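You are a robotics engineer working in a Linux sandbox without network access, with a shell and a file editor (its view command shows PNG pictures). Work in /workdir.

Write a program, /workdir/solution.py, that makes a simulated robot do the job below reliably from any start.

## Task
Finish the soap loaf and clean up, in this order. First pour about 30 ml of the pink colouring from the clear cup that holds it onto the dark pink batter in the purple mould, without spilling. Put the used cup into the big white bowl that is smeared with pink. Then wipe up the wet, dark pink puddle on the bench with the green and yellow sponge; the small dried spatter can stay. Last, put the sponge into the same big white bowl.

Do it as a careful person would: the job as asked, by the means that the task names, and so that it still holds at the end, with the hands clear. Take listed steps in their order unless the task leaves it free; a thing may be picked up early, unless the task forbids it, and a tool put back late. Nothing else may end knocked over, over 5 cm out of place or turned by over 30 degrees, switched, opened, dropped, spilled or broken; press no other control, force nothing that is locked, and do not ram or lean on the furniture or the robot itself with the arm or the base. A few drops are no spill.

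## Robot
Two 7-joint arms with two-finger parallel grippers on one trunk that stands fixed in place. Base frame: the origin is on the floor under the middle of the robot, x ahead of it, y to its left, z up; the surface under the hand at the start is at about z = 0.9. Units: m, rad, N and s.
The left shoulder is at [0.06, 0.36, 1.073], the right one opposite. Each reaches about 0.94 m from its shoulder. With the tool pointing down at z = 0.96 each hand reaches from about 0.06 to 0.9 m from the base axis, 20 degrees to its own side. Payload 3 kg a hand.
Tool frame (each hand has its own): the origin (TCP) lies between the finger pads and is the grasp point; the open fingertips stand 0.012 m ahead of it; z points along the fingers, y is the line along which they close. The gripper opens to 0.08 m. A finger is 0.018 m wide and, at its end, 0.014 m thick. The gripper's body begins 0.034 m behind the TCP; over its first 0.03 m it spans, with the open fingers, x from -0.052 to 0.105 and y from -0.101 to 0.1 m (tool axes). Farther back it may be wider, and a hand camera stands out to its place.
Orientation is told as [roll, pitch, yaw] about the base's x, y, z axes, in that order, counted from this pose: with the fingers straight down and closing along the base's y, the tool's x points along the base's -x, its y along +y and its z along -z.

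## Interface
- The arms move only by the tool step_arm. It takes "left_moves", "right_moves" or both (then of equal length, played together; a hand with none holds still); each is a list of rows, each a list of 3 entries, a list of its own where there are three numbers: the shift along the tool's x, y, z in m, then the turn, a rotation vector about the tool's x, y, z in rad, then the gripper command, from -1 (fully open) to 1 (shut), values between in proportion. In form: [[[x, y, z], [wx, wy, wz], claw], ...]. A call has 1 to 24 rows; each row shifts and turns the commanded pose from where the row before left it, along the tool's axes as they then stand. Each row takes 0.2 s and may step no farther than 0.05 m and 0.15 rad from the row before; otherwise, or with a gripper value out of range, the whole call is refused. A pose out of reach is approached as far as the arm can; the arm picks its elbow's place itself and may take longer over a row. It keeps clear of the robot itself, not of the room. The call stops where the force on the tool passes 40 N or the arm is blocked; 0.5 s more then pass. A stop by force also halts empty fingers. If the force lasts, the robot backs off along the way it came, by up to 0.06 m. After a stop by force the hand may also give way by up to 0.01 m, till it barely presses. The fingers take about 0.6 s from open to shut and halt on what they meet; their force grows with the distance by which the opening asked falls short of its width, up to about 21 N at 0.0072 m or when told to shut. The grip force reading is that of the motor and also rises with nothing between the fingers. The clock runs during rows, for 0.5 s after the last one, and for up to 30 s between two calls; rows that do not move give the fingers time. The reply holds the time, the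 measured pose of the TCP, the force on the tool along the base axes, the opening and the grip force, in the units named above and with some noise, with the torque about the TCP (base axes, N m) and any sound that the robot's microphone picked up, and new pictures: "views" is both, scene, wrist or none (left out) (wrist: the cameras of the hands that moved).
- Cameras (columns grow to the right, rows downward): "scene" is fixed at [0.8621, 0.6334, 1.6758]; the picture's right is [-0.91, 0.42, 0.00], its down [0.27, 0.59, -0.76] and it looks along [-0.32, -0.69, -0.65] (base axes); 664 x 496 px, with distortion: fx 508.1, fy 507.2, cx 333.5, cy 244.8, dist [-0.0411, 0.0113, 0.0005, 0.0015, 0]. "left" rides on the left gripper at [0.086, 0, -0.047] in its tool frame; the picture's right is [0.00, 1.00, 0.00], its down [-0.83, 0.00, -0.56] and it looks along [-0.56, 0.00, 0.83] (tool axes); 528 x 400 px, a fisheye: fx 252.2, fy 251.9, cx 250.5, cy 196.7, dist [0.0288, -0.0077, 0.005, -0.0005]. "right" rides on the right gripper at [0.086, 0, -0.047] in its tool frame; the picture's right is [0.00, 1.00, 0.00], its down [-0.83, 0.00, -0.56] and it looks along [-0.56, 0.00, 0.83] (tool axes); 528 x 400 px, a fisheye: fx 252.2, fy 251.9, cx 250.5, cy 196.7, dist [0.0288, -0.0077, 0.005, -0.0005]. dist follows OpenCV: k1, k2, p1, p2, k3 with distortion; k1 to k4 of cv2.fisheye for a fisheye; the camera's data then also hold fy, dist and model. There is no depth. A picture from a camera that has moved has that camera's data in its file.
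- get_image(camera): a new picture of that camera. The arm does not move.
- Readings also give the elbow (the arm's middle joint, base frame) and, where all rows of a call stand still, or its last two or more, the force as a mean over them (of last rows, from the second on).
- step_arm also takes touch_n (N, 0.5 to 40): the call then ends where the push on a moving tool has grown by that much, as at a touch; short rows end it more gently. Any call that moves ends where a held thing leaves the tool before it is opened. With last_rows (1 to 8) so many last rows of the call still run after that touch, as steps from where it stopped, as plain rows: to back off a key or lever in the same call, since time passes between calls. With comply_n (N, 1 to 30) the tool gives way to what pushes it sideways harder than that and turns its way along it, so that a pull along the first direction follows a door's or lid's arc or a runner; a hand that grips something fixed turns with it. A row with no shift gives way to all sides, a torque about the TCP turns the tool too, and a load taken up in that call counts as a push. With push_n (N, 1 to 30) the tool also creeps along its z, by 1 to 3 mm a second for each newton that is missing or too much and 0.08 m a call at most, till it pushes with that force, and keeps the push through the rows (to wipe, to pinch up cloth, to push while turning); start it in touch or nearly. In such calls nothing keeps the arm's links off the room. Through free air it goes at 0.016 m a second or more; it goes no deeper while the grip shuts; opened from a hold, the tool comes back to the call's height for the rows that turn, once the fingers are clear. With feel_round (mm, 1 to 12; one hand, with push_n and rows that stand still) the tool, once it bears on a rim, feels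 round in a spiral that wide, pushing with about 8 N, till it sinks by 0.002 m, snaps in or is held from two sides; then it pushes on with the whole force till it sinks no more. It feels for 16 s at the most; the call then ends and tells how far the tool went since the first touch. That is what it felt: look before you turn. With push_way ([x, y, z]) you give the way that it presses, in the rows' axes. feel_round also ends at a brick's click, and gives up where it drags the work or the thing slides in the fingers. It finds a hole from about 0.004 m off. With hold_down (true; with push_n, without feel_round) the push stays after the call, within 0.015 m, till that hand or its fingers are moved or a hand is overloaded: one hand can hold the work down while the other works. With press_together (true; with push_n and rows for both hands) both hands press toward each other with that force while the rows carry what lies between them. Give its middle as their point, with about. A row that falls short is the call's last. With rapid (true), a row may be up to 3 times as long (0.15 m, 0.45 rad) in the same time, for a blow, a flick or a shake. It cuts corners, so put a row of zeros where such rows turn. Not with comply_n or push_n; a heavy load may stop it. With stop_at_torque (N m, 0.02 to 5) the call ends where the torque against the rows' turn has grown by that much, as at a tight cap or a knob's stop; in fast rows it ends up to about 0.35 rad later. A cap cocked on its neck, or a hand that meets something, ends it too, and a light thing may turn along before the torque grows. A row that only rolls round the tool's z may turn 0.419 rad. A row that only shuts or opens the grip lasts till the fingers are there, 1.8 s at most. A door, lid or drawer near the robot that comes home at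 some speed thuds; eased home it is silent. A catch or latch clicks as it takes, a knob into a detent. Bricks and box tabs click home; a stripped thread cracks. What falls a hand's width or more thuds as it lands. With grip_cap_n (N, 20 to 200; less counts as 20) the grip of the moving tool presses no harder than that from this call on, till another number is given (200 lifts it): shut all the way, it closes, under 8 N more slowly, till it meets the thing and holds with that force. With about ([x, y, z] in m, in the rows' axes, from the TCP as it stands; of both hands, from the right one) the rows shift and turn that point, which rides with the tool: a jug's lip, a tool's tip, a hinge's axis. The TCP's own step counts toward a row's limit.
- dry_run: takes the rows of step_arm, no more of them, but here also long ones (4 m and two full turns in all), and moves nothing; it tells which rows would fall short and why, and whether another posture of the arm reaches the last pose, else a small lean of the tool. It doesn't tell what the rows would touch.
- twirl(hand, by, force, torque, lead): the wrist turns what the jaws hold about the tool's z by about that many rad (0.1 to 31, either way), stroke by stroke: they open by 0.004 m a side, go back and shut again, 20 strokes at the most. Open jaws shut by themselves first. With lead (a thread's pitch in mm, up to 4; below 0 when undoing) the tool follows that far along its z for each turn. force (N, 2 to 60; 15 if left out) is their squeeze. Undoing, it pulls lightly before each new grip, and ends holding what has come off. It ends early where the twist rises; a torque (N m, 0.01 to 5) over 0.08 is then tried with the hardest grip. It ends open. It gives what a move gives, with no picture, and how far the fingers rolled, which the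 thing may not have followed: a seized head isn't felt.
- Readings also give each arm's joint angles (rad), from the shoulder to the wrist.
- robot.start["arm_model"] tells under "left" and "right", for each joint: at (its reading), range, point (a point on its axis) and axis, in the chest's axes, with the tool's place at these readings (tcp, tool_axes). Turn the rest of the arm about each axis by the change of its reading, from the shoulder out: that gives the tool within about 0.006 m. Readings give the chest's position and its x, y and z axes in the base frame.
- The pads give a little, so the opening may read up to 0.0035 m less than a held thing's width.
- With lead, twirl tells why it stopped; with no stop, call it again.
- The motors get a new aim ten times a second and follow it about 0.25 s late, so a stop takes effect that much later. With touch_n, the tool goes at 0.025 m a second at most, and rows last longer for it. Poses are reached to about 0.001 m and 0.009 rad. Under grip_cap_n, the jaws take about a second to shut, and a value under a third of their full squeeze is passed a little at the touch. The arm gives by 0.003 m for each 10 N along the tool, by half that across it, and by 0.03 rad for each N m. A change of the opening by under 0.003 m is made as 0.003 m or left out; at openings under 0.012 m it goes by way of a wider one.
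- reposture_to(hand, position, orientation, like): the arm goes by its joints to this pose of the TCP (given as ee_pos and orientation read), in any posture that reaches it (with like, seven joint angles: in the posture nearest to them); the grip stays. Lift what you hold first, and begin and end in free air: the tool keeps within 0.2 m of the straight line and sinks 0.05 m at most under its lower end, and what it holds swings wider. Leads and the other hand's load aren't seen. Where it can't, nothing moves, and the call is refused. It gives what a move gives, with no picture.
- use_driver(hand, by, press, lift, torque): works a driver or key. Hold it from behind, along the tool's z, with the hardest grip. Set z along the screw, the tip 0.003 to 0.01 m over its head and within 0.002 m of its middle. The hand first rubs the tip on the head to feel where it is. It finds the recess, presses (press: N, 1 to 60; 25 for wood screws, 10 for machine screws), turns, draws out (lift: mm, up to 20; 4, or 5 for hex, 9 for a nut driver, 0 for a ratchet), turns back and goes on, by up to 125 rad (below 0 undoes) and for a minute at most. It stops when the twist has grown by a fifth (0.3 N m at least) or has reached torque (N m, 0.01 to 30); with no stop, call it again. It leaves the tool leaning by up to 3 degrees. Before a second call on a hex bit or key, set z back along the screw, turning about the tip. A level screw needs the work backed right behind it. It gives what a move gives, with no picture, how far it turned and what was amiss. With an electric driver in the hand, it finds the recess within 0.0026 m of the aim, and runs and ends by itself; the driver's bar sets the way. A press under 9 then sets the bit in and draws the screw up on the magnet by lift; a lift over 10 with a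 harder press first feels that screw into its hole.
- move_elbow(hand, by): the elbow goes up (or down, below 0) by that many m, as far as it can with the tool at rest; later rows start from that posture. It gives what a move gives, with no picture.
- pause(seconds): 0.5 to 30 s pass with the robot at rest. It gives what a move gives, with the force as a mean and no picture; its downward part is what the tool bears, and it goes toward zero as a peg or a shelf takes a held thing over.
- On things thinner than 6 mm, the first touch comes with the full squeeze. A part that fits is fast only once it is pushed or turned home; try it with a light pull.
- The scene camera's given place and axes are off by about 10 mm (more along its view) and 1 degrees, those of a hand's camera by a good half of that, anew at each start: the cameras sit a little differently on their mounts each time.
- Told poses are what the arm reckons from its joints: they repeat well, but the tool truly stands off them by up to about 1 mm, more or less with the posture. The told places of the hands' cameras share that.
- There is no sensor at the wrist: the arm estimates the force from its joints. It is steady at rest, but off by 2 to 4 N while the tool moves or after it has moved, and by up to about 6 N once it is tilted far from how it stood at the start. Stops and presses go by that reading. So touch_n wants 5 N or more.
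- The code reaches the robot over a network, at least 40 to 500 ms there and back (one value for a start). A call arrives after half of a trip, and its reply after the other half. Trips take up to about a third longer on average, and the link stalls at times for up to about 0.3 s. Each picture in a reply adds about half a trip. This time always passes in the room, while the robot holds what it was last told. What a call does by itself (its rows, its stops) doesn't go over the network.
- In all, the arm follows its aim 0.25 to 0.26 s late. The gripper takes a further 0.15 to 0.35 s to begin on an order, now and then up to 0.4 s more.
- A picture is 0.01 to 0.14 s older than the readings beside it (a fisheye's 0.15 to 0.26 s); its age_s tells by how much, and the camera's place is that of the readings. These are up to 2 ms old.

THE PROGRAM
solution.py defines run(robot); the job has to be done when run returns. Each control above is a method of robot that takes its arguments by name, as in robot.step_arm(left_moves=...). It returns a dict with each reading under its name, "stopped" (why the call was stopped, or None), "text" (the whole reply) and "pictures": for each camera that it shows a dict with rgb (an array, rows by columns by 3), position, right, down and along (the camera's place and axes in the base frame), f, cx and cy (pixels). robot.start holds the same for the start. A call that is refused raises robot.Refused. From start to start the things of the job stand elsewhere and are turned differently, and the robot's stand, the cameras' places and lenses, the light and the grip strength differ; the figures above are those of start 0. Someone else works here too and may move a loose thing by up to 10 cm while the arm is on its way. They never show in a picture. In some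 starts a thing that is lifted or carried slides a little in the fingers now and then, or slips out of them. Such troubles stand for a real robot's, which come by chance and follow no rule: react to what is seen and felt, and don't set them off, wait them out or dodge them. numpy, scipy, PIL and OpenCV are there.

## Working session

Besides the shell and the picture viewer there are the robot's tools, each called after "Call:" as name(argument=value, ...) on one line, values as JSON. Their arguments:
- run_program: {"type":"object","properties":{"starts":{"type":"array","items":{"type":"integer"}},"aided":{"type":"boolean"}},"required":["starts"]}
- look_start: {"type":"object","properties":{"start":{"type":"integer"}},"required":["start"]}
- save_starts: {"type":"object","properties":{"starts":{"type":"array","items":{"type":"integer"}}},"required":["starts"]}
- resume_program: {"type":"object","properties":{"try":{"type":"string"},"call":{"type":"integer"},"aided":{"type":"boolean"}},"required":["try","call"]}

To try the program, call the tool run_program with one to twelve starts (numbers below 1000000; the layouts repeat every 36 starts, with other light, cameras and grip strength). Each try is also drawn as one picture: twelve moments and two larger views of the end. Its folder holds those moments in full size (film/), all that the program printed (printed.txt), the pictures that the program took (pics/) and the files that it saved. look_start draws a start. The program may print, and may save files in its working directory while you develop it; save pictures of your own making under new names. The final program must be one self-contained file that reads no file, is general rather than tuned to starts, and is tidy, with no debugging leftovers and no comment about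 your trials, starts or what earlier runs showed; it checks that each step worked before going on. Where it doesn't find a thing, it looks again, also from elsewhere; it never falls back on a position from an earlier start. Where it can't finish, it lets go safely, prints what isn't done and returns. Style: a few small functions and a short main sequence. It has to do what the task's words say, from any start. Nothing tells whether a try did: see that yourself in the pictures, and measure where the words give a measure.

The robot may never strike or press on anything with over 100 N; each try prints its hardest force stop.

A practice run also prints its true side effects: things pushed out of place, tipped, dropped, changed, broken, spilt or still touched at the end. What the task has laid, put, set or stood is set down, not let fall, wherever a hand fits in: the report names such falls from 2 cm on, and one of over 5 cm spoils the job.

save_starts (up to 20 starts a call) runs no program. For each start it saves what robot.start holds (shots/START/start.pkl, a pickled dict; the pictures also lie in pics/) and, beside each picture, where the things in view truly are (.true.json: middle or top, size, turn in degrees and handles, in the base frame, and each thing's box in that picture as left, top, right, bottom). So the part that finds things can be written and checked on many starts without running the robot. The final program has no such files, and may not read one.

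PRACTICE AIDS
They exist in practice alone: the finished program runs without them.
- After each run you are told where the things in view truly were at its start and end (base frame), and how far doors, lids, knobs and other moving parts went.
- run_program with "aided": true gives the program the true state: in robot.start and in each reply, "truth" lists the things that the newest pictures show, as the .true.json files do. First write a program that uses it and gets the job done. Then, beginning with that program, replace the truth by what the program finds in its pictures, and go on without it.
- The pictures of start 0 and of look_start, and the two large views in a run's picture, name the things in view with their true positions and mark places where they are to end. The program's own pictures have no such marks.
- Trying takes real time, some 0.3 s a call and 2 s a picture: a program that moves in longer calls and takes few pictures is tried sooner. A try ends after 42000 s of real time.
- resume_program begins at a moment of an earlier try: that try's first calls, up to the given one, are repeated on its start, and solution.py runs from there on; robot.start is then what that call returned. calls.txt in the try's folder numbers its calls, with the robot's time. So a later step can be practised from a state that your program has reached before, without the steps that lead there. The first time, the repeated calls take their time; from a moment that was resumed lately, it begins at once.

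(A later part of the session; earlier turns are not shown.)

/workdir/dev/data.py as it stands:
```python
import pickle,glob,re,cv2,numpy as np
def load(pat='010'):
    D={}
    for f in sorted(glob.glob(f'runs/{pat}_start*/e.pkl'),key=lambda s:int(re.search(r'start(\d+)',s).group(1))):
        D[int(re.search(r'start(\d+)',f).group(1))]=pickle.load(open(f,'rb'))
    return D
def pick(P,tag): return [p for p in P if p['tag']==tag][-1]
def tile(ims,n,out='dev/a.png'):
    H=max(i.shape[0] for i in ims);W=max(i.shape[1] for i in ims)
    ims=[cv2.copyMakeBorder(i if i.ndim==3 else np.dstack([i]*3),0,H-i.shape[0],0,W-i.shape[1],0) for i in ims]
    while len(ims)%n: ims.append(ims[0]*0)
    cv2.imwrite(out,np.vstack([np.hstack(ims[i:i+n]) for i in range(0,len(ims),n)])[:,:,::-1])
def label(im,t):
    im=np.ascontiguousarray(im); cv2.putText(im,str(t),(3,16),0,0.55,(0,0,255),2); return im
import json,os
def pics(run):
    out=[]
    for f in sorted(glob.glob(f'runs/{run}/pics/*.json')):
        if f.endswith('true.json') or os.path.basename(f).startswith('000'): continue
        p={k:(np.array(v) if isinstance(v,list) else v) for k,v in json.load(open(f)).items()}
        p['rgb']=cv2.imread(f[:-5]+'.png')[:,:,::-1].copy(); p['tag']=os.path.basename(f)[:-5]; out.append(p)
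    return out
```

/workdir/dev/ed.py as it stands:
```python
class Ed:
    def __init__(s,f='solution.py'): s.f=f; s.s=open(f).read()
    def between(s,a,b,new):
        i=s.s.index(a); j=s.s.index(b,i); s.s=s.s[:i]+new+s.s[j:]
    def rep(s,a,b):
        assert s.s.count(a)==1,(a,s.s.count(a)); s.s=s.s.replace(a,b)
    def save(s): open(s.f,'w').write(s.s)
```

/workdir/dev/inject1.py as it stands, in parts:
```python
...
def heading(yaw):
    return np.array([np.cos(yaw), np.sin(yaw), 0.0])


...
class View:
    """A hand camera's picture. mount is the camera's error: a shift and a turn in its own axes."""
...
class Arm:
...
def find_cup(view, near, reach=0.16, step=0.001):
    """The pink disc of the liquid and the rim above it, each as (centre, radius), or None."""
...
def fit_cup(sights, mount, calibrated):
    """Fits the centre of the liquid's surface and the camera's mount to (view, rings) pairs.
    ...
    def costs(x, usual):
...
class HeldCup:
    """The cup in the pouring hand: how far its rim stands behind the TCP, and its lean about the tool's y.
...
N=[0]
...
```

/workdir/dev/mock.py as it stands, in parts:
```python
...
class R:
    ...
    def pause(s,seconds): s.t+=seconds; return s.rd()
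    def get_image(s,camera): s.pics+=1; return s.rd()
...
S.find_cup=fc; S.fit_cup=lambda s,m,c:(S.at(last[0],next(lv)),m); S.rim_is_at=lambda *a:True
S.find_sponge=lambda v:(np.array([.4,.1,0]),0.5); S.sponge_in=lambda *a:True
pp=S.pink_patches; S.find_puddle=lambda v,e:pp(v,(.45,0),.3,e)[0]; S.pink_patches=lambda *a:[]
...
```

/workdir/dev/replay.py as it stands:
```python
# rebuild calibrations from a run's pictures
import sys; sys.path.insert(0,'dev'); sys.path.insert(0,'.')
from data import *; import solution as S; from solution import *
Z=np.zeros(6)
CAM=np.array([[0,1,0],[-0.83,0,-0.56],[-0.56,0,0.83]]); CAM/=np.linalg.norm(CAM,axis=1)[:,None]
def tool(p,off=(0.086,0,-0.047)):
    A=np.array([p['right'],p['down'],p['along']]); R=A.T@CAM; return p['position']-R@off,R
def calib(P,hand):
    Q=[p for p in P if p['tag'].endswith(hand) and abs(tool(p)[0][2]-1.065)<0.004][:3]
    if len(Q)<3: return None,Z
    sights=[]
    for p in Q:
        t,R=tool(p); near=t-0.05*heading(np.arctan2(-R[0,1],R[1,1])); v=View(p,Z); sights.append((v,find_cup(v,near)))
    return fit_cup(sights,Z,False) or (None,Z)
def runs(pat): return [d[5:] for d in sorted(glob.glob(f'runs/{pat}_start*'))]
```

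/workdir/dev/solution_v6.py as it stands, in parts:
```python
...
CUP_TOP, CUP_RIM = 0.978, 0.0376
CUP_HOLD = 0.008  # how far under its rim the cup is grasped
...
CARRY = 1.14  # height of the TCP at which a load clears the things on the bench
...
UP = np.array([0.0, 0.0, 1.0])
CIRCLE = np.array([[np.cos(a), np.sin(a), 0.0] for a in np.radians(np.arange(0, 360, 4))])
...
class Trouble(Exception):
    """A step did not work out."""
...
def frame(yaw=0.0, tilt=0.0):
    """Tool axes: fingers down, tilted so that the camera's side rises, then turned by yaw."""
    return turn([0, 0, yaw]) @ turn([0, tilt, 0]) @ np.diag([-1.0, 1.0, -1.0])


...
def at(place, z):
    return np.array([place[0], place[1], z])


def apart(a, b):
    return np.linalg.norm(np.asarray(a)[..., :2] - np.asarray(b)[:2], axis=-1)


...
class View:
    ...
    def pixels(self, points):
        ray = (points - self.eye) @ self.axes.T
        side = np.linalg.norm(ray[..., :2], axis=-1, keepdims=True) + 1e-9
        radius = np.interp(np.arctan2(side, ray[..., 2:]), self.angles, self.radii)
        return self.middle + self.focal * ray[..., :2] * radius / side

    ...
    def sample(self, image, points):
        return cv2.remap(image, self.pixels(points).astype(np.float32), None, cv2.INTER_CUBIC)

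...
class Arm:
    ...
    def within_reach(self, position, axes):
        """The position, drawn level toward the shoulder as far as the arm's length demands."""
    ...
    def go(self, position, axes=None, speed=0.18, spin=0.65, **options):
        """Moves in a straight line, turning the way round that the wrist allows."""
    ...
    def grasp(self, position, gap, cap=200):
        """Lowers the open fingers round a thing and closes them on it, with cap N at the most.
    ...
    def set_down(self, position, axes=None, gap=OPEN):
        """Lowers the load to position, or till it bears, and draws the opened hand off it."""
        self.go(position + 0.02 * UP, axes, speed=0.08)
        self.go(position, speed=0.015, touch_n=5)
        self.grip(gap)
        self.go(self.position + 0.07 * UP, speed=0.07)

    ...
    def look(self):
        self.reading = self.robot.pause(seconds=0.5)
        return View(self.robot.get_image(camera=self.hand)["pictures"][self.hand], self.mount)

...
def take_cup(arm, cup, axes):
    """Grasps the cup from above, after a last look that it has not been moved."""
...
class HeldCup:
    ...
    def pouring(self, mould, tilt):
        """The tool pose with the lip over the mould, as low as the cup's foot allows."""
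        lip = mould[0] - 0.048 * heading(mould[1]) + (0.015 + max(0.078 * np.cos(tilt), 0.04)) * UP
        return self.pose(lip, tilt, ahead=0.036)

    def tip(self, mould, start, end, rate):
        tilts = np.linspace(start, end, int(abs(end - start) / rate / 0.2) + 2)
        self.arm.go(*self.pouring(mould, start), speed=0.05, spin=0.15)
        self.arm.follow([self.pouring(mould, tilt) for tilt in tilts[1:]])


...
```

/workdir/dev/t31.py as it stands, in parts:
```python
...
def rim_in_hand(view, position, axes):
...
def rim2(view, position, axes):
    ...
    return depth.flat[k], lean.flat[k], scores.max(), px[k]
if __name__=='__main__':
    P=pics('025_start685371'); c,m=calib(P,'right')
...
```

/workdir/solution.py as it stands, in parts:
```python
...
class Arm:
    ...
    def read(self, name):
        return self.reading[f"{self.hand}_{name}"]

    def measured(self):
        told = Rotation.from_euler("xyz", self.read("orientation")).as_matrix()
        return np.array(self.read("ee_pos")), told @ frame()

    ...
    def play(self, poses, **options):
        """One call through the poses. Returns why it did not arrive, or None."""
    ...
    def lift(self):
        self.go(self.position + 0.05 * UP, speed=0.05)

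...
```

View /workdir/dev/a.png

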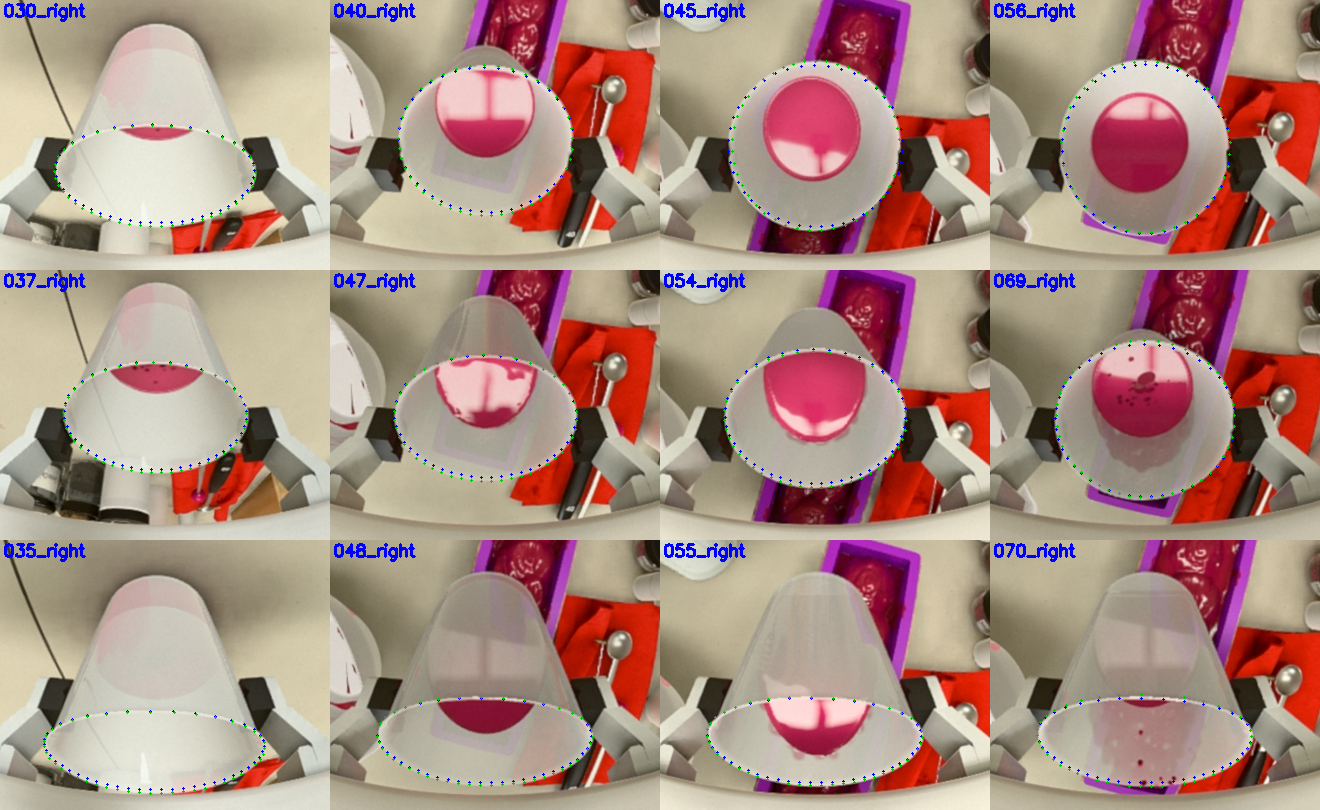

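```bash
cd /workdir && cat > dev/t32.py <<'E'
from t31 import *
from multiprocessing import Pool
def one(r):
    P=pics(r); c,m=calib(P,'right')
    Q=[p for p in P if p['tag'].endswith('right') and ((tool(p)[0][0]>0.62 and tool(p)[0][2]<1.2 and tool(p)[1][0,2]>0.4) or tool(p)[0][2]<0.98)]
    return r,' | '.join('%4.1f %5.2f %.2f'%(d*1e3,l,s) for d,l,s,_ in (rim2(View(p,m),*tool(p)) for p in Q[:5]))
if __name__=='__main__':
    R=sum((runs(x) for x in sys.argv[1:]),[])
    for r in R:
        try: print('%-16s %s'%one(r))
        except Exception as e: print(r,'ERR',repr(e)[:60])
E
time python dev/t32.py 013 016 020 025
```

```text
013_start301411  
013_start34303    6.0  0.02 0.82 |  6.5  0.02 0.88 |  6.5  0.02 0.82
013_start423016   6.0  0.02 0.85 |  6.0  0.02 0.88 |  6.0  0.02 0.84
013_start549359   7.0  0.00 0.82 |  7.0  0.00 0.86 |  7.5  0.00 0.80
013_start625333   6.0  0.02 0.82 |  6.0  0.02 0.84 |  6.5  0.02 0.82
013_start734868   6.0  0.02 0.80 |  6.0  0.02 0.86 |  6.0  0.02 0.80
013_start769233   7.0 -0.06 0.54 |  6.5 -0.06 0.58 |  6.5 -0.08 0.54
013_start814550   5.5  0.00 0.77 |  5.5  0.00 0.80 |  5.5  0.02 0.73
013_start872865   6.5  0.02 0.83 |  6.5  0.02 0.86 |  6.5  0.02 0.82
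013_start875113   6.0  0.00 0.87 |  6.0  0.00 0.88 |  6.5  0.02 0.86
013_start915410   6.5 -0.06 0.67 |  7.5 -0.02 0.73 |  7.5 -0.02 0.64
013_start938099   5.5  0.02 0.86 |  5.5  0.02 0.90 |  5.5  0.02 0.85
016_start129611   8.0 -0.02 0.57 |  8.5 -0.02 0.68 |  8.5 -0.02 0.71 |  8.5 -0.02 0.66
016_start294881   6.5  0.00 0.83 |  6.5  0.00 0.83 |  6.5  0.00 0.86 |  7.0  0.02 0.82
016_start305324   8.0 -0.02 0.62 |  8.0 -0.02 0.71 |  8.0 -0.02 0.75 |  8.0  0.00 0.70
016_start323394   5.5  0.02 0.76 |  5.5  0.02 0.80 |  5.5  0.02 0.85 |  5.5  0.02 0.79
016_start346906   7.0  0.00 0.74 |  7.0  0.00 0.85 |  7.0  0.02 0.87 |  7.0  0.02 0.83
016_start625395   7.5 -0.02 0.54 |  7.5 -0.02 0.60 |  7.0 -0.02 0.64 |  7.5 -0.02 0.59
016_start730135   6.0  0.02 0.81 |  6.0  0.02 0.79 |  6.0  0.02 0.85 |  6.0  0.02 0.79
016_start772777   8.0 -0.02 0.62 |  8.0 -0.02 0.64 |  8.0 -0.02 0.72 |  8.0 -0.02 0.64
016_start832406   8.0  0.00 0.64 |  6.5 -0.02 0.69 |  6.5 -0.02 0.72 |  5.5 -0.06 0.65
016_start869520   8.0 -0.02 0.63 |  4.0 -0.04 0.64 |  3.5 -0.04 0.67 |  5.0  0.00 0.62
016_start870775   5.0  0.02 0.81 |  5.5  0.02 0.84 |  5.5  0.02 0.87 |  5.5  0.02 0.83
016_start894458   7.5  0.00 0.71 |  6.5 -0.04 0.74 |  7.5  0.00 0.78 |  7.5  0.00 0.72
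020_start17334    6.5  0.00 0.71 |  7.0 -0.02 0.73 |  7.0  0.00 0.77 |  7.0  0.00 0.77
020_start177332   8.0  0.00 0.65 |  7.5  0.00 0.70 |  7.5 -0.02 0.79 |  7.5  0.00 0.72
020_start189996   5.5  0.02 0.79 |  5.0  0.04 0.84 |  5.5  0.02 0.91 |  5.0  0.04 0.86
020_start23535    7.5 -0.02 0.59 |  8.0 -0.02 0.66 |  8.0 -0.02 0.68 |  8.0 -0.02 0.62
020_start250109   8.0 -0.02 0.56 |  8.0 -0.02 0.58 |  8.0 -0.02 0.63 |  7.0 -0.06 0.55
020_start285470   8.0 -0.02 0.72 |  8.0 -0.02 0.79 |  8.0  0.00 0.81 |  8.0  0.00 0.79
020_start46283    6.0  0.02 0.80 |  6.0  0.02 0.84 |  6.0  0.02 0.85 |  6.0  0.02 0.82
020_start618572   6.5  0.00 0.83 |  6.5  0.00 0.85 |  7.0  0.00 0.90 |  6.5  0.02 0.84
020_start68428    5.5  0.02 0.70 |  5.5  0.02 0.84 |  5.5  0.02 0.83 |  5.5  0.02 0.82
020_start807366   7.0  0.00 0.69 |  7.0 -0.02 0.72 |  7.0 -0.02 0.79 |  7.0  0.00 0.72
020_start871798   7.0  0.00 0.64 |  7.0  0.00 0.79 |  6.5  0.00 0.82 |  7.0  0.00 0.74
020_start953093   7.0  0.00 0.64 |  7.0  0.00 0.67 |  7.0  0.00 0.71 |  6.5 -0.04 0.65
025_start185411   7.5  0.00 0.59 |  7.5 -0.02 0.70 |  7.5  0.00 0.70 |  7.5 -0.02 0.69
025_start274500   6.5  0.00 0.84 |  6.5  0.00 0.83 |  6.5  0.00 0.88 |  7.0  0.00 0.79
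025_start316920   7.0  0.00 0.70 |  7.0  0.00 0.80 |  7.0  0.00 0.85 |  7.0  0.00 0.80
025_start337966   7.5  0.00 0.63 |  7.5  0.00 0.68 |  7.5  0.00 0.75 |  6.5 -0.04 0.64
025_start366729   6.5  0.00 0.82 |  6.5  0.00 0.85 |  6.0  0.00 0.87 |  6.5  0.02 0.81
025_start395878   6.5  0.00 0.81 |  6.5  0.00 0.83 |  6.5  0.00 0.86 |  6.5  0.00 0.79
025_start52191    8.0 -0.02 0.62 |  7.5 -0.02 0.65 |  7.5 -0.02 0.71 |  6.5 -0.06 0.63
025_start554741   7.5 -0.02 0.78 |  6.5 -0.06 0.74 |  7.0 -0.02 0.80 |  7.5 -0.02 0.75
025_start573956   7.5  0.00 0.70 |  6.5 -0.04 0.74 |  7.5  0.00 0.77 |  7.5  0.00 0.76
025_start685371   6.5  0.00 0.78 | -11.0  0.34 0.83 | -16.0  0.92 0.87 | -14.5  0.86 0.82
025_start938370   6.0  0.02 0.85 |  6.5  0.02 0.87 |  6.5  0.02 0.87 |  6.5  0.02 0.84
025_start956633   6.5  0.00 0.72 |  6.5 -0.02 0.74 |  6.5 -0.02 0.79 |  7.0  0.00 0.70
real	1m30.072s
user	1m26.214s
sys	0m1.828s
```

```bash
cd /workdir && ls runs/025_start337966; grep -n -i "stop\|force" runs/025_start337966/calls.txt | head; paste <(awk '{d=$2-p; p=$2; printf "%s %s %.1f\n",$1,$4,d}' runs/025_start337966/calls.txt) <(awk '{d=$2-p; p=$2; printf "%s %.1f\n",$4,d}' runs/025_start573956/calls.txt) | sed -n '18,27p;50,112p' | awk '{printf "%s %s %s/%s%s | ",$1,substr($2,1,4),$3,substr($4,1,1),$5}'
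```

```text
calls.txt
film
film.png
pics
printed.txt
solution.py
18 step 1.2/s1.9 | 19 paus 1.0/p1.1 | 20 get_ 0.1/g0.1 | 21 step 1.6/s0.9 | 22 step 1.7/s1.9 | 23 step 2.4/s2.2 | 24 paus 1.1/p1.1 | 25 get_ 0.0/g0.2 | 26 step 1.9/s1.9 | 27 step 1.9/s2.0 | 50 step 1.7/s1.9 | 51 step 1.8/s2.0 | 52 step 2.2/s2.2 | 53 step 1.5/s1.8 | 54 step 0.8/s0.8 | 55 step 1.5/s1.4 | 56 paus 1.1/p1.1 | 57 get_ 0.0/g0.1 | 58 step 1.9/s1.9 | 59 step 3.3/s3.6 | 60 step 5.0/s4.2 | 61 paus 1.0/p1.1 | 62 get_ 0.1/g0.1 | 63 step 3.4/s3.6 | 64 paus 1.0/p1.1 | 65 get_ 0.1/g0.1 | 66 step 4.1/s3.5 | 67 paus 1.1/p1.1 | 68 get_ 0.1/g0.1 | 69 step 1.6/s2.4 | 70 step 4.0/s2.9 | 71 paus 1.0/p1.1 | 72 get_ 0.1/g0.0 | 73 step 4.0/s3.2 | 74 step 1.2/s1.2 | 75 paus 1.1/p1.1 | 76 get_ 0.0/g0.1 | 77 step 0.9/s1.0 | 78 step 1.7/s1.8 | 79 step 2.0/s2.2 | 80 step 1.4/s1.8 | 81 step 2.0/s2.2 | 82 step 2.9/s3.8 | 83 step 4.1/p1.1 | 84 paus 1.1/g0.1 | 85 get_ 0.1/s2.1 | 86 step 1.4/s1.8 | 87 step 1.8/s1.6 | 88 step 1.6/s1.0 | 89 step 0.9/s2.4 | 90 step 2.0/s2.2 | 91 step 2.5/s1.8 | 92 step 1.6/s1.8 | 93 step 1.5/s1.0 | 94 step 1.0/s1.2 | 95 step 1.1/p1.1 | 96 paus 1.1/g0.1 | 97 get_ 0.1/s6.0 | 98 step 5.8/s0.8 | 99 step 0.9/p1.1 | 100 paus 1.1/g0.1 | 101 get_ 0.1/s0.9 | 102 step 0.8/p1.1 | 103 paus 1.1/g0.1 | 104 get_ 0.1/s3.1 | 105 step 2.5/p1.1 | 106 paus 1.0/g0.2 | 107 get_ 0.1/s1.1 | 108 step 1.1/s1.8 | 109 step 1.8/s2.7 | 110 step 2.5/s1.8 | 111 step 1.8/s1.6 | 112 step 1.9/s1.4 | 
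```

```bash
cd /workdir && python - <<'E'
s=open('dev/solution_v6.py').read()+'''

def run(robot):
    arm=Arm(robot,"left")
    def cup():
        r=robot.get_image(camera="left")
        return [(t["centre"],t["tilt"]) for t in r["truth"] if t["name"]=="colour cup"]
    def say(w): print(w,arm.measured()[0],"F",arm.read("force"),"T",arm.read("ft_torque"),arm.read("finger_gap"),arm.read("gripper_force"),arm.reading["stopped"],cup())
    say("down"); print(arm.read("orientation"),arm.read("joint angles"))
    arm.gap=0.064
    for _ in range(3):
        arm.play([(arm.position,arm.axes)]*6,grip_cap_n=20); say("grip")
    arm.lift(); say("lift")
'''
open('solution.py','w').write(s)
E
```

```text
(no output)
```

Call:
resume_program(try="025_start337966", call=78, aided=true)

```text
start 337966: the program ran to its end; ended at 143 s after 9 calls; force stops 0; side effects: colour cup is still touched; sponge was laid on the spill, not wiped over it; picture: runs/028_start337966/film.png
truly, at the start (base frame, m): colour cup middle [0.495, -0.263, 0.939], turned -28.0 degrees; purple soap mould middle [0.843, -0.067, 0.943], turned -94.0 degrees; batter bowl middle [0.747, 0.139, 0.962], turned -96.0 degrees; sponge middle [0.418, 0.181, 0.916]; bottle cap middle [0.761, -0.305, 1.057], turned 0.0 degrees; jar lid middle [0.664, -0.335, 0.983], turned -90.0 degrees; jar lid middle [0.675, -0.399, 1.009], turned -90.0 degrees; gold mica jar middle [0.675, -0.399, 0.995], turned -90.0 degrees; jar lid middle [0.838, 0.25, 1.047], turned -120.0 degrees; jar lid middle [0.676, -0.398, 0.973], turned 80.0 degrees; blender button middle [0.688, 0.295, 0.953], slid to -0.0 (shut 0.0, open 0.002); jar lid middle [0.731, -0.413, 0.993], turned -88.0 degrees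; sugar jar middle [0.664, -0.335, 0.943], turned -90.0 degrees; lotion base bottle middle [0.761, -0.305, 0.981], turned 0.0 degrees; stick blender middle [0.649, 0.302, 0.925], turned 79.0 degrees; jar lid middle [0.841, -0.387, 1.06], turned -90.0 degrees
truly, at the end (base frame, m): colour cup middle [0.362, -0.161, 0.989], turned 164.0 degrees; purple soap mould middle [0.842, -0.066, 0.943], turned -94.0 degrees; batter bowl middle [0.747, 0.139, 0.962], turned -96.0 degrees; sponge middle [0.418, 0.181, 0.916]; batter scoop middle [0.728, -0.199, 0.914], turned -1.0 degrees; jar lid middle [0.664, -0.335, 0.983], turned -90.0 degrees; sugar jar middle [0.664, -0.335, 0.943], turned -90.0 degrees; black spatula middle [0.32, -0.548, 0.905], turned -90.0 degrees; pink ball tool middle [0.683, -0.225, 0.917], turned 2.0 degrees; bottle cap middle [0.691, -0.569, 1.093], turned -60.0 degrees; jar lid middle [0.675, -0.399, 1.009], turned -90.0 degrees; gold mica jar middle [0.675, -0.399, 0.995], turned -90.0 degrees; jar lid middle [0.676, -0.398, 0.973], turned 80.0 degrees; umber oxide jar middle [0.676, -0.398, 0.938], turned 80.0 degrees; red cloth middle [0.756, -0.196, 0.906], its own corners [[0.621, -0.137, 0.902], [0.633, -0.117, 0.902], [0.866, -0.155, 0.947], [0.874, -0.125, 0.902]], 48% lying open; jar lid middle [0.73, -0.357, 0.951], turned -162.0 degrees
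truly, parts that move: blender button slides from 0 (shut) to 2 (open) mm: -0 at the start, -0 to -0 on the way, -0 at the end; mister head slides from 0 (shut) to 7 (open) mm: -0 at the start, -0 to -0 on the way, -0 at the end; scoop release wire turns from 0 (shut) to 2 (open) degrees: -0 at the start, -0 to -0 on the way, -0 at the end; pump head slides from 0 (shut) to 7 (open) mm: -0 at the start, -0 to -0 on the way, -0 at the end; thermometer button slides from 0 (shut) to 2 (open) mm: -0 at the start, -0 to -0 on the way, -0 at the end
down [ 0.3619 -0.1611  0.9719] F [1.1, 2.4, -0.7] T [-0.19, -0.04, -0.05] 0.08 0.0 None [([0.363, -0.161, 0.939], 0)]
[0.003, 0.138, -3.138] [0.223, 0.382, 0.902, 2.016, -0.55, 0.888, -1.705]
grip [ 0.3618 -0.1612  0.9721] F [1.1, 2.7, -0.5] T [-0.11, -0.09, -0.07] 0.0711 18.1 None [([0.362, -0.162, 0.939], 0)]
grip [ 0.3618 -0.1612  0.9722] F [1.1, 2.4, -0.6] T [-0.1, -0.08, -0.07] 0.0711 18.3 None [([0.362, -0.162, 0.939], 0)]
grip [ 0.3618 -0.1612  0.9721] F [1.0, 2.7, -0.5] T [-0.12, -0.08, -0.07] 0.0711 18.1 None [([0.362, -0.162, 0.939], 0)]
lift [ 0.3617 -0.161   1.0222] F [0.7, -0.7, 1.3] T [0.03, 0.03, -0.11] 0.0711 18.7 None [([0.362, -0.161, 0.989], 0)]
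```

```bash
cd /workdir && cp dev/solution_v6.py solution.py
```

```text
(no output)
```

```bash
cd /workdir && cat > solution.py <<'E'
def run(robot):
    r=robot.start
    print(r["stopped"]); print([(k,r[k]) for k in ("left_ee_pos","left_force","left_ft_torque","left_finger_gap","left_gripper_force","right_force","right_ee_pos")]); print(r["text"][-500:])
E
```

```text
(no output)
```

Call:
resume_program(try="025_start337966", call=79)

```text
start 337966: the program ran to its end; ended at 137 s after 0 calls; force stops 1, the hardest at 40 N; side effects: colour cup is still touched; sponge was laid on the spill, not wiped over it; picture: runs/029_start337966/film.png
truly, at the start (base frame, m): colour cup middle [0.495, -0.263, 0.939], turned -28.0 degrees; purple soap mould middle [0.843, -0.067, 0.943], turned -94.0 degrees; batter bowl middle [0.747, 0.139, 0.962], turned -96.0 degrees; sponge middle [0.418, 0.181, 0.916]; bottle cap middle [0.761, -0.305, 1.057], turned 0.0 degrees; jar lid middle [0.664, -0.335, 0.983], turned -90.0 degrees; jar lid middle [0.675, -0.399, 1.009], turned -90.0 degrees; gold mica jar middle [0.675, -0.399, 0.995], turned -90.0 degrees; jar lid middle [0.838, 0.25, 1.047], turned -120.0 degrees; jar lid middle [0.676, -0.398, 0.973], turned 80.0 degrees; blender button middle [0.688, 0.295, 0.953], slid to -0.0 (shut 0.0, open 0.002); jar lid middle [0.731, -0.413, 0.993], turned -88.0 degrees; sugar jar middle [0.664, -0.335, 0.943], turned -90.0 degrees; lotion base bottle middle [0.761, -0.305, 0.981], turned 0.0 degrees; stick blender middle [0.649, 0.302, 0.925], turned 79.0 degrees; jar lid middle [0.841, -0.387, 1.06], turned -90.0 degrees
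truly, at the end (base frame, m): colour cup middle [0.362, -0.161, 0.939], turned 164.0 degrees; purple soap mould middle [0.842, -0.066, 0.943], turned -94.0 degrees; batter bowl middle [0.747, 0.139, 0.962], turned -96.0 degrees; sponge middle [0.418, 0.181, 0.916]; batter scoop middle [0.728, -0.199, 0.914], turned -1.0 degrees; jar lid middle [0.664, -0.335, 0.983], turned -90.0 degrees; sugar jar middle [0.664, -0.335, 0.943], turned -90.0 degrees; black spatula middle [0.32, -0.548, 0.905], turned -90.0 degrees; pink ball tool middle [0.683, -0.225, 0.917], turned 2.0 degrees; bottle cap middle [0.691, -0.569, 1.093], turned -60.0 degrees; jar lid middle [0.676, -0.398, 0.973], turned 80.0 degrees; gold mica jar middle [0.675, -0.399, 0.995], turned -90.0 degrees; umber oxide jar middle [0.676, -0.398, 0.938], turned 80.0 degrees; jar lid middle [0.675, -0.399, 1.009], turned -90.0 degrees; red cloth middle [0.756, -0.196, 0.906], its own corners [[0.621, -0.137, 0.902], [0.633, -0.117, 0.902], [0.866, -0.155, 0.947], [0.874, -0.125, 0.902]], 48% lying open; jar lid middle [0.73, -0.357, 0.951], turned -162.0 degrees
truly, parts that move: blender button slides from 0 (shut) to 2 (open) mm: -0 at the start, -0 to -0 on the way, -0 at the end
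stopped in row 4 (left hand): the force on the tool passed its limit at 40 N (the readings are from after the stop); the commanded pose is now the measured one
[('left_ee_pos', [0.3621, -0.1606, 0.9723]), ('left_force', [1.8, 1.4, 0.7]), ('left_ft_torque', [-0.13, 0.14, -0.19]), ('left_finger_gap', 0.0707), ('left_gripper_force', 17.6), ('right_force', [-1.5, 0.6, -0.9]), ('right_ee_pos', [0.3513, -0.4502, 1.2494])]
ght_gripper_force: 0.0
right_joint angles: [-0.138, -0.784, -0.19, 2.302, 0.072, 1.62, -1.573]
right_elbow: [-0.1062, -0.353, 1.354]
left joints allow a turn about the tool's z of: [2.094, -4.014]
chest position: [-0.0001, -0.0001, 1.0731]
chest axes: [[1.0, 0.0, 0.0], [0.0, 1.0, 0.0], [0.0, 0.0, 1.0]]
stops so far: 1, the hardest at 40 N
stopped in row 4 (left hand): the force on the tool passed its limit at 40 N (the readings are from after the stop); the commanded pose is now the measured one
```

```bash
cd /workdir && cp dev/solution_v6.py solution.py
```

```text
(no output)
```

```bash
cd /workdir && cp dev/solution_v6.py solution.py && cat > dev/e61.py <<'E'
from ed import Ed
e=Ed()
e.rep('''CUP_HOLD = 0.008  # how far under its rim the cup is grasped
''','''POUR_HOLD, BOWL_HOLD = 0.022, 0.012  # how far under its rim the cup is grasped to pour, and to put it away
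''')
e.rep('''        axes = self.axes
        if apart(self.within_reach(position, axes), position) > 0:''','''        above, axes = self.position, self.axes
        if apart(self.within_reach(position, axes), position) > 0:''')
e.rep('''            aim = position + aside * axes[:, 1]
            self.go(aim + 0.03 * UP, axes, speed=0.1)
            self.go(aim, touch_n=6)
            if self.position[2] < aim[2] + 0.005:
''','''            if aside:
                self.go(above + aside * axes[:, 1], axes, speed=0.1)
            self.go(position + aside * axes[:, 1], touch_n=6)
            if self.position[2] < position[2] + 0.005:
''')
e.rep('''            arm.grasp(position, gap)
''','''            arm.go(position + 0.025 * UP, speed=0.1)
            arm.grasp(position, gap)
''')
e.rep('''def find_mould(view''','''def rim_in_hand(view, position, axes):
    """How far the held cup's rim stands behind the TCP and how it leans about the tool's y, or None."""
    depth, lean = np.mgrid[-0.016:0.028:0.0005, -0.2:1.0:0.02].reshape(2, -1, 1)
    x, y = CUP_RIM * CIRCLE[:, :2].T * [[1], [0.97]]  # the grip makes it a little oval
    rims = position + np.dstack(np.broadcast_arrays(x * np.cos(lean), y, x * np.sin(lean) - depth)) @ axes.T
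    course = np.angle(np.gradient(view.pixels(rims) @ [1, 1j], axis=1))
    dy, dx = np.gradient(cv2.GaussianBlur(view.green + view.blue, (0, 0), 1))
    edges = ndimage.gaussian_filter(-(dx + 1j * dy) ** 2 / (dx ** 2 + dy ** 2 + 4), 1.5)
    agree = view.sample(edges.real, rims) * np.cos(2 * course) + view.sample(edges.imag, rims) * np.sin(2 * course)
    best = agree.mean(1).argmax()
    return (depth.flat[best], lean.flat[best]) if agree[best].mean() > 0.4 else None


def find_mould(view''')
e.rep('def take_cup(arm, cup, axes):','def take_cup(arm, cup, axes, depth):')
e.rep('''            return arm.grasp(at(cup, CUP_TOP - CUP_HOLD), gap=0.064, cap=20)''','''            return arm.grasp(at(cup, CUP_TOP - depth), gap=0.062, cap=20)''')
e.between('class HeldCup:','    def pouring(self','''class HeldCup:
    """The cup in the pouring hand: how far its rim stands behind the TCP, and its lean about the tool's y."""

    def __init__(self, arm):
        self.arm, self.depth, self.lean, self.loose = arm, POUR_HOLD, 0.0, False

    def check(self):
        """Follows a slide. A cup that leans, or has slid toward the fingertips, is too loose to pour from."""
        view = self.arm.look()
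        self.depth, lean = rim_in_hand(view, *self.arm.measured()) or (self.depth, self.lean)
        if self.loose or self.depth < 0.004 or lean > 0.15:
            self.lean, self.loose = lean, True
            print(f"The cup is loose: it has slid {1000 * (POUR_HOLD - self.depth):.0f} mm and leans {lean:.2f} rad.")
        return view

    def pose(self, point, tilt, ahead=0.0):
        """The tool pose for the cup at this tilt toward the robot, with the point of its mouth
        that lies so far ahead of the middle at point."""
        cup, tool = frame(np.pi + 0.2, tilt), frame(np.pi + 0.2, tilt + self.lean)
        return point + ahead * cup[:, 0] + self.depth * tool[:, 2], tool

''')
e.between('def pour(held, mould','# ---------------------------------------------------------------- the bowl','''    def put_down(self, spot):
        self.arm.go(*self.pose(at(spot, 1.08), 0), speed=0.1, spin=0.55)
        self.check()
        self.arm.set_down(*self.pose(at(spot, CUP_TOP - 0.005), 0))


def approach_mould(held, mould, tilt):
    """Brings the tilted cup close to the mould, and returns the mould as it is seen from there."""
    for away in 0, 0.08, -0.08, 0, 0, 0:
        position, axes = held.pouring(mould, tilt)
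        held.arm.go(position + [-0.03, away, 0.03], axes, speed=0.08, spin=0.25)
        seen, before = find_mould(held.check(), mould[0], 0.2), mould
        mould = seen or mould
        if held.loose or (seen and not away and apart(seen[0], before[0]) < 0.02):
            return mould
    raise Trouble("the mould is not where it was")


def pour(held, mould, first, last):
    """Takes the cup to the mould, tips it from where it is about to run to the last tilt, and back.

    A cup that comes loose on the way is brought back unpoured.
    """
    arm, safe = held.arm, min(0.6, first - 0.35)
    aside = at(mould[0], CARRY) - [0.29, 0.03, 0]
    arm.go(*held.pose(aside, 0), speed=0.1, spin=0.55)
    held.check()
    if held.loose:
        return
    mould = approach_mould(held, mould, safe)
    if not held.loose:
        held.tip(mould, safe, first - 0.17, 0.085)
        held.check()
    if not held.loose:
        held.tip(mould, first - 0.17, last, 0.044)
        arm.robot.pause(seconds=4)
        held.tip(mould, last, safe, 0.22)
        held.check()
    arm.go(arm.position + [-0.03, 0, 0.03], speed=0.05)
    arm.go(*held.pose(aside, 0), speed=0.08, spin=0.25)


''')
e.s=e.s.replace('''tilts[1:]])


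    def put_down''','''tilts[1:]])

    def put_down''')
e.rep('take_cup(arm, self.cup, frame())','take_cup(arm, self.cup, frame(), POUR_HOLD)')
e.rep('take_cup(arm, self.cup, frame(np.pi, tilt))','take_cup(arm, self.cup, frame(np.pi, tilt), BOWL_HOLD)')
e.rep('''            arm.go(*held.pose(at(spot, 1.08), 0), speed=0.1, spin=0.55)
            arm.set_down(*held.pose(at(spot, CUP_TOP - 0.008), 0))
''','''            held.put_down(spot)
''')
e.rep('if not held.slid:','if not held.loose:')
e.save()
E
python dev/e61.py && awk 'length>120' solution.py; sed -i 's/^S.find_sponge=lambda v:/S.rim_in_hand=lambda *a:(0.022,0.0); S.find_sponge=lambda v:/' dev/mock.py; python dev/mock.py; cat dev/mock2.py; python dev/mock2.py | tail -20
cat > dev/t33.py <<'E'
from replay import *
import time
P=pics('025_start685371'); c,m=calib(P,'right')
Q=[p for p in P if p['tag'][:3] in('030','040','045','056')]+[pics('026_start685371')[k] for k in (-18,-14,-11,-5)]+pics('027_start685371')[4:]
for p in Q:
    t=time.time(); r=rim_in_hand(View(p,m),*tool(p)); print(p['tag'],np.round(r,4) if r else r,'%.2fs'%(time.time()-t),end=' | ')
E
python dev/t33.py
```

```text
Poured 29.4 ml of 71.9 ml.
Done.
219.51999999999734 154 28
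# reach check for all mould places
import sys; sys.argv=sys.argv[:1]; exec(open('dev/mock.py').read().split("r=R()")[0])
wr=S.Arm.within_reach
def dist(a,p,ax):
    w=p-0.207*ax[:,2]-a.shoulder; return np.hypot(w@ax[:,2],np.linalg.norm(w@ax[:,:2])-0.088)
def w2(a,p,ax):
    q=wr(a,p,ax)
    if np.linalg.norm(q-p)>0: print('   clamp',a.hand,p.round(3),np.round(Ro.from_matrix(ax@S.frame()).as_euler('xyz'),2),'by %.3f'%np.linalg.norm(q-p))
    return q
S.Arm.within_reach=w2
pl=S.Arm.play; mx=[0]
def p2(a,poses,**k):
    mx[0]=max(mx[0],*[dist(a,*p) for p in poses]); return pl(a,poses,**k)
S.Arm.play=p2
for m in (.893,-.117),(.893,-.067),(.893,-.017),(.793,-.117),(.843,.033),(.93,-.15):
    print(m); lv=iter([.9302,.9195,.9195,.9195]); mx[0]=0
    S.find_mould=lambda v,*a:(np.array([*m,.98]),-0.07); S.find_bowl=lambda v,*a:np.array([m[0]-.097,m[1]+.189,1.025])
    r=R(); S.run(r); print(round(r.t),r.n,r.pics,mx)
(0.793, -0.117)
Poured 29.4 ml of 71.9 ml.
Done.
218 154 28 [np.float64(0.6728793131526711)]
(0.843, 0.033)
Poured 29.4 ml of 71.9 ml.
Done.
221 154 28 [np.float64(0.6988456863040613)]
(0.93, -0.15)
Poured 29.4 ml of 71.9 ml.
   clamp left [0.854 0.039 1.025] [ 0.    0.4  -2.89] by 0.008
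   clamp left [0.847 0.042 1.057] [ 0.    0.4  -2.89] by 0.006
   clamp left [0.773 0.039 1.115] [0.   0.   3.14] by 0.028
   clamp left [0.776 0.039 1.055] [ 0.   -0.1   3.14] by 0.034
   clamp left [0.785 0.039 1.013] [ 0.   -0.1   3.14] by 0.032
   clamp left [0.785 0.039 0.993] [ 0.   -0.1   3.14] by 0.026
   clamp left [0.761 0.049 1.063] [ 0.   -0.1   3.14] by 0.018
   clamp left [0.745 0.056 1.14 ] [ 0.   -0.1   3.14] by 0.028
Done.
222 154 28 [np.float64(0.7109570389792315)]
030_right [0.0065 0.    ] 0.22s | 040_right [-0.011  0.34 ] 0.20s | 045_right [-0.016  0.92 ] 0.21s | 056_right [-0.0145  0.86  ] 0.20s | 037_right [-0.0065  0.    ] 0.20s | 047_right [-0.006  0.12 ] 0.20s | 054_right [-0.0055  0.2   ] 0.20s | 069_right [-0.007  0.42 ] 0.20s | 035_right [0.0205 0.    ] 0.21s | 037_right [0.0205 0.    ] 0.21s | 040_right [0.0165 0.    ] 0.21s | 043_right [0.0165 0.    ] 0.21s | 045_right [0.0165 0.    ] 0.21s | 048_right [0.0165 0.    ] 0.21s | 050_right [0.0165 0.    ] 0.21s | 052_right [0.0165 0.    ] 0.21s | 055_right [0.0165 0.    ] 0.21s | 057_right [0.0165 0.    ] 0.21s | 059_right [0.0165 0.    ] 0.21s | 062_right [0.017 0.   ] 0.21s | 064_right [0.017 0.   ] 0.22s | 068_right [0.017 0.   ] 0.21s | 070_right [0.0165 0.02  ] 0.21s | 073_right [0.0165 0.02  ] 0.21s | 075_right [0.0165 0.    ] 0.21s | 078_right [0.0165 0.    ] 0.21s | 080_right [0.017 0.   ] 0.21s | 
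```

```bash
cd /workdir && python dev/mock2.py | head -16 | grep -v "Poured\|Done"; cat > dev/t34.py <<'E'
from replay import *
import solution as S
ls=S.least_squares; last=[None]
def spy(*a,**k):
    r=ls(*a,**k); last[0]=r; return r
S.least_squares=spy
for r in runs('025')+runs('020'):
    P=pics(r); out=[]
    for hand in 'right','left':
        try: c,m=calib(P,hand)
        except Exception as e: c=None; m=Z
        if c is not None: out.append('%s* %.2f'%(hand[0],np.sqrt(np.mean(last[0].fun**2))))
        for p in [p for p in P if p['tag'].endswith(hand) and abs(tool(p)[0][2]-1.065)<0.004][(3 if c is not None else 0):][:7]:
            t,R=tool(p); near=t-0.05*heading(np.arctan2(-R[0,1],R[1,1])); v=View(p,m); rings=find_cup(v,near)
            if rings:
                f=fit_cup([(v,rings)],m,True); out.append('%s %.2f'%(p['tag'][:5],np.sqrt(np.mean(last[0].fun**2))))
    print(r,' | '.join(out))
E
python dev/t34.py
```

```text
(0.893, -0.117)
   clamp left [0.748 0.072 1.14 ] [ 0.   -0.1   3.14] by 0.026
220 154 28 [np.float64(0.7093889218033402)]
(0.893, -0.067)
   clamp left [0.748 0.122 1.14 ] [ 0.   -0.1   3.14] by 0.008
220 154 28 [np.float64(0.7100451809472393)]
(0.893, -0.017)
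   clamp right [ 0.886 -0.005  1.062] [ 0.    0.6  -2.94] by 0.010
221 154 28 [np.float64(0.7204122587568316)]
(0.793, -0.117)
025_start185411 r* 0.20 | 045_r 0.92 | 072_r 0.24 | l* 0.26
025_start274500 r* 0.25 | 045_r 0.94 | 072_r 0.45 | l* 0.31
025_start316920 r* 0.21 | 045_r 0.94 | 072_r 0.23 | l* 0.22
025_start337966 r* 0.21 | 045_r 0.90 | 072_r 0.25 | l* 0.21
025_start366729 r* 0.22 | 046_r 0.90 | 073_r 0.18 | l* 0.19
025_start395878 r* 0.25 | 047_r 0.89 | 074_r 0.29 | l* 0.30
025_start52191 r* 0.19 | 044_r 0.93 | 071_r 0.26 | l* 0.23
025_start554741 r* 0.23 | 050_r 0.96 | 077_r 0.34 | l* 0.28
025_start573956 r* 0.21 | 045_r 1.00 | 072_r 0.35 | l* 0.32
025_start685371 r* 0.21 | 045_r 0.97 | 090_r 1.03 | 093_r 1.01 | 115_l 1.14
025_start938370 r* 0.24 | 047_r 1.00 | 074_r 0.44 | l* 0.33
025_start956633 r* 0.23 | 047_r 0.91 | 075_r 0.49 | l* 0.35
020_start17334 r* 0.22 | 045_r 0.92 | 072_r 0.38 | l* 0.25
020_start177332 r* 0.17 | 045_r 0.91 | 072_r 0.30 | l* 0.28
020_start189996 r* 0.21 | 045_r 0.99 | 072_r 0.25 | l* 0.19
020_start23535 r* 0.23 | 046_r 0.93 | 073_r 0.32 | l* 0.29
020_start250109 r* 0.18 | 045_r 0.90 | 072_r 0.26 | l* 0.28
020_start285470 r* 0.20 | 045_r 0.97 | 072_r 0.38 | l* 0.29
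020_start46283 r* 0.20 | 045_r 1.06 | 072_r 0.30 | l* 0.26
020_start618572 r* 0.26 | 047_r 0.92 | 074_r 0.40 | l* 0.33
020_start68428 r* 0.26 | 047_r 0.88 | 075_r 0.36 | l* 0.24
020_start807366 r* 0.27 | 045_r 0.94 | 072_r 0.39 | l* 0.22
020_start871798 r* 0.22 | 045_r 0.96 | 072_r 0.43 | l* 0.31
020_start953093 r* 0.21 | 045_r 0.88 | 072_r 0.36 | l* 0.33
```

```bash
cd /workdir && cat > dev/e62.py <<'E'
from ed import Ed
e=Ed()
e.rep('''    Each view may place the cup a little differently; None if they are too far apart for that.''','''    Each view may place the cup a little differently. None if they disagree, or show no standing cup.''')
e.rep('''    if apart(places, places.mean(0)).max() > 0.002:''','''    if apart(places, places.mean(0)).max() > 0.002 or np.mean(costs(x, usual) ** 2) > 0.6:''')
e.rep('''        return self.pose(lip, tilt, ahead=0.036)''','''        position, axes = self.pose(lip, tilt, ahead=0.036)
        return self.arm.within_reach(position, axes), axes''')
e.save()
E
python dev/e62.py && python dev/mock.py && cp solution.py dev/solution_v7.py && python dev/mock2.py | grep -v "Poured\|Done\|left" | head -14
# practice copy: shallow grasp and a late alarm, so that the cup really comes loose once
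python - <<'E'
s=open('dev/solution_v7.py').read()+'''

_take=take_cup; _init=HeldCup.__init__; N=[0]
def take_cup(arm,cup,axes,depth):
    N[0]+=1
    return _take(arm,cup,axes,0.008 if N[0]==1 else depth)
_rim=rim_in_hand; M=[0]
def rim_in_hand(*a):
    M[0]+=1; r=_rim(*a); print("   rim",r)
    return (0.008,0.0) if M[0]<=2 else r
'''
open('solution.py','w').write(s)
E
```

```text
Poured 29.4 ml of 71.9 ml.
Done.
219.51999999999734 154 28
(0.893, -0.117)
220 154 28 [np.float64(0.7093889218033402)]
(0.893, -0.067)
220 154 28 [np.float64(0.7100451809472393)]
(0.893, -0.017)
   clamp right [ 0.886 -0.005  1.062] [ 0.    0.6  -2.94] by 0.010
   clamp right [ 0.886 -0.005  1.062] [ 0.    0.6  -2.94] by 0.010
   clamp right [ 0.886 -0.005  1.062] [ 0.    0.62 -2.94] by 0.008
   clamp right [ 0.886 -0.005  1.061] [ 0.    0.63 -2.94] by 0.006
   clamp right [ 0.886 -0.005  1.061] [ 0.    0.65 -2.94] by 0.004
   clamp right [ 0.886 -0.005  1.061] [ 0.    0.64 -2.94] by 0.004
   clamp right [ 0.886 -0.005  1.062] [ 0.    0.6  -2.94] by 0.010
221 154 28 [np.float64(0.7108285102137677)]
(0.793, -0.117)
```

Call:
run_program(starts=[685371], aided=true)

```text
start 685371: the program ran to its end; ended at 320 s after 189 calls; force stops 0; side effects: none; picture: runs/030_start685371/film.png
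truly, at the start (base frame, m): colour cup middle [0.447, -0.286, 0.939], turned -67.0 degrees; purple soap mould middle [0.893, -0.067, 0.943], turned -94.0 degrees; batter bowl middle [0.797, 0.139, 0.962], turned -96.0 degrees; sponge middle [0.36, -0.077, 0.916]; jar lid middle [0.714, -0.335, 0.983], turned -90.0 degrees; jar lid middle [0.725, -0.399, 1.009], turned -90.0 degrees; gold mica jar middle [0.725, -0.399, 0.995], turned -90.0 degrees; bottle cap middle [0.811, -0.305, 1.057], turned 0.0 degrees; jar lid middle [0.726, -0.398, 0.973], turned 80.0 degrees; sugar jar middle [0.714, -0.335, 0.943], turned -90.0 degrees; jar lid middle [0.727, -0.467, 0.973], turned -125.0 degrees; jar lid middle [0.781, -0.413, 0.993], turned -88.0 degrees; bottle cap middle [0.741, -0.569, 1.093], turned -60.0 degrees; umber oxide jar middle [0.726, -0.398, 0.938], turned 80.0 degrees; blender button middle [0.738, 0.295, 0.953], slid to -0.0 (shut 0.0, open 0.002); stick blender middle [0.699, 0.302, 0.925], turned 79.0 degrees
truly, at the end (base frame, m): colour cup middle [0.818, 0.119, 0.943], turned -30.0 degrees; purple soap mould middle [0.893, -0.066, 0.943], turned -94.0 degrees; batter bowl middle [0.797, 0.139, 0.962], turned -96.0 degrees; sponge middle [0.75, 0.12, 0.952]; batter jug middle [0.415, 0.62, 0.98], turned -70.0 degrees; black spatula middle [0.37, -0.548, 0.905], turned -90.0 degrees; bottle cap middle [0.741, -0.569, 1.093], turned -60.0 degrees; jar lid middle [0.725, -0.399, 1.009], turned -90.0 degrees
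truly, parts that move: blender button slides from 0 (shut) to 2 (open) mm: -0 at the start, -0 to -0 on the way, -0 at the end; mister head slides from 0 (shut) to 7 (open) mm: -0 at the start, -0 to -0 on the way, -0 at the end; scoop release wire turns from 0 (shut) to 2 (open) degrees: -0 at the start, -0 to -0 on the way, -0 at the end; pump head slides from 0 (shut) to 7 (open) mm: -0 at the start, -0 to -0 on the way, -0 at the end; thermometer button slides from 0 (shut) to 2 (open) mm: -0 at the start, -0 to -0 on the way, -0 at the end
   rim (np.float64(-0.002999999999999999), np.float64(0.0))
   rim (np.float64(-0.0034999999999999996), np.float64(0.0))
   rim (np.float64(-0.0034999999999999996), np.float64(0.0))
The cup is loose: it has slid 26 mm and leans 0.00 rad.
   rim (np.float64(-0.002999999999999999), np.float64(0.08000000000000002))
The cup is loose: it has slid 25 mm and leans 0.08 rad.
   rim (np.float64(0.022), np.float64(0.01999999999999999))
   rim (np.float64(0.0215), np.float64(0.0))
   rim (np.float64(0.020999999999999998), np.float64(0.0))
   rim (np.float64(0.0215), np.float64(0.01999999999999999))
   rim (np.float64(0.020499999999999997), np.float64(-0.020000000000000018))
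Poured 30.1 ml of 72.7 ml.
Done.
```

```bash
cd /workdir && cp dev/solution_v7.py solution.py
```

```text
(no output)
```

```bash
cd /workdir && cmp solution.py dev/solution_v7.py && python -c "
S=[412023,77403,640873,158906,903208,261042,519487,734121,98650,845569,377732,606383]
import glob
print([s%36 for s in S],[s for s in S if glob.glob(f'runs/*_start{s}')])"
```

```text
[3, 3, 1, 2, 4, 6, 7, 9, 10, 1, 20, 35] []
```

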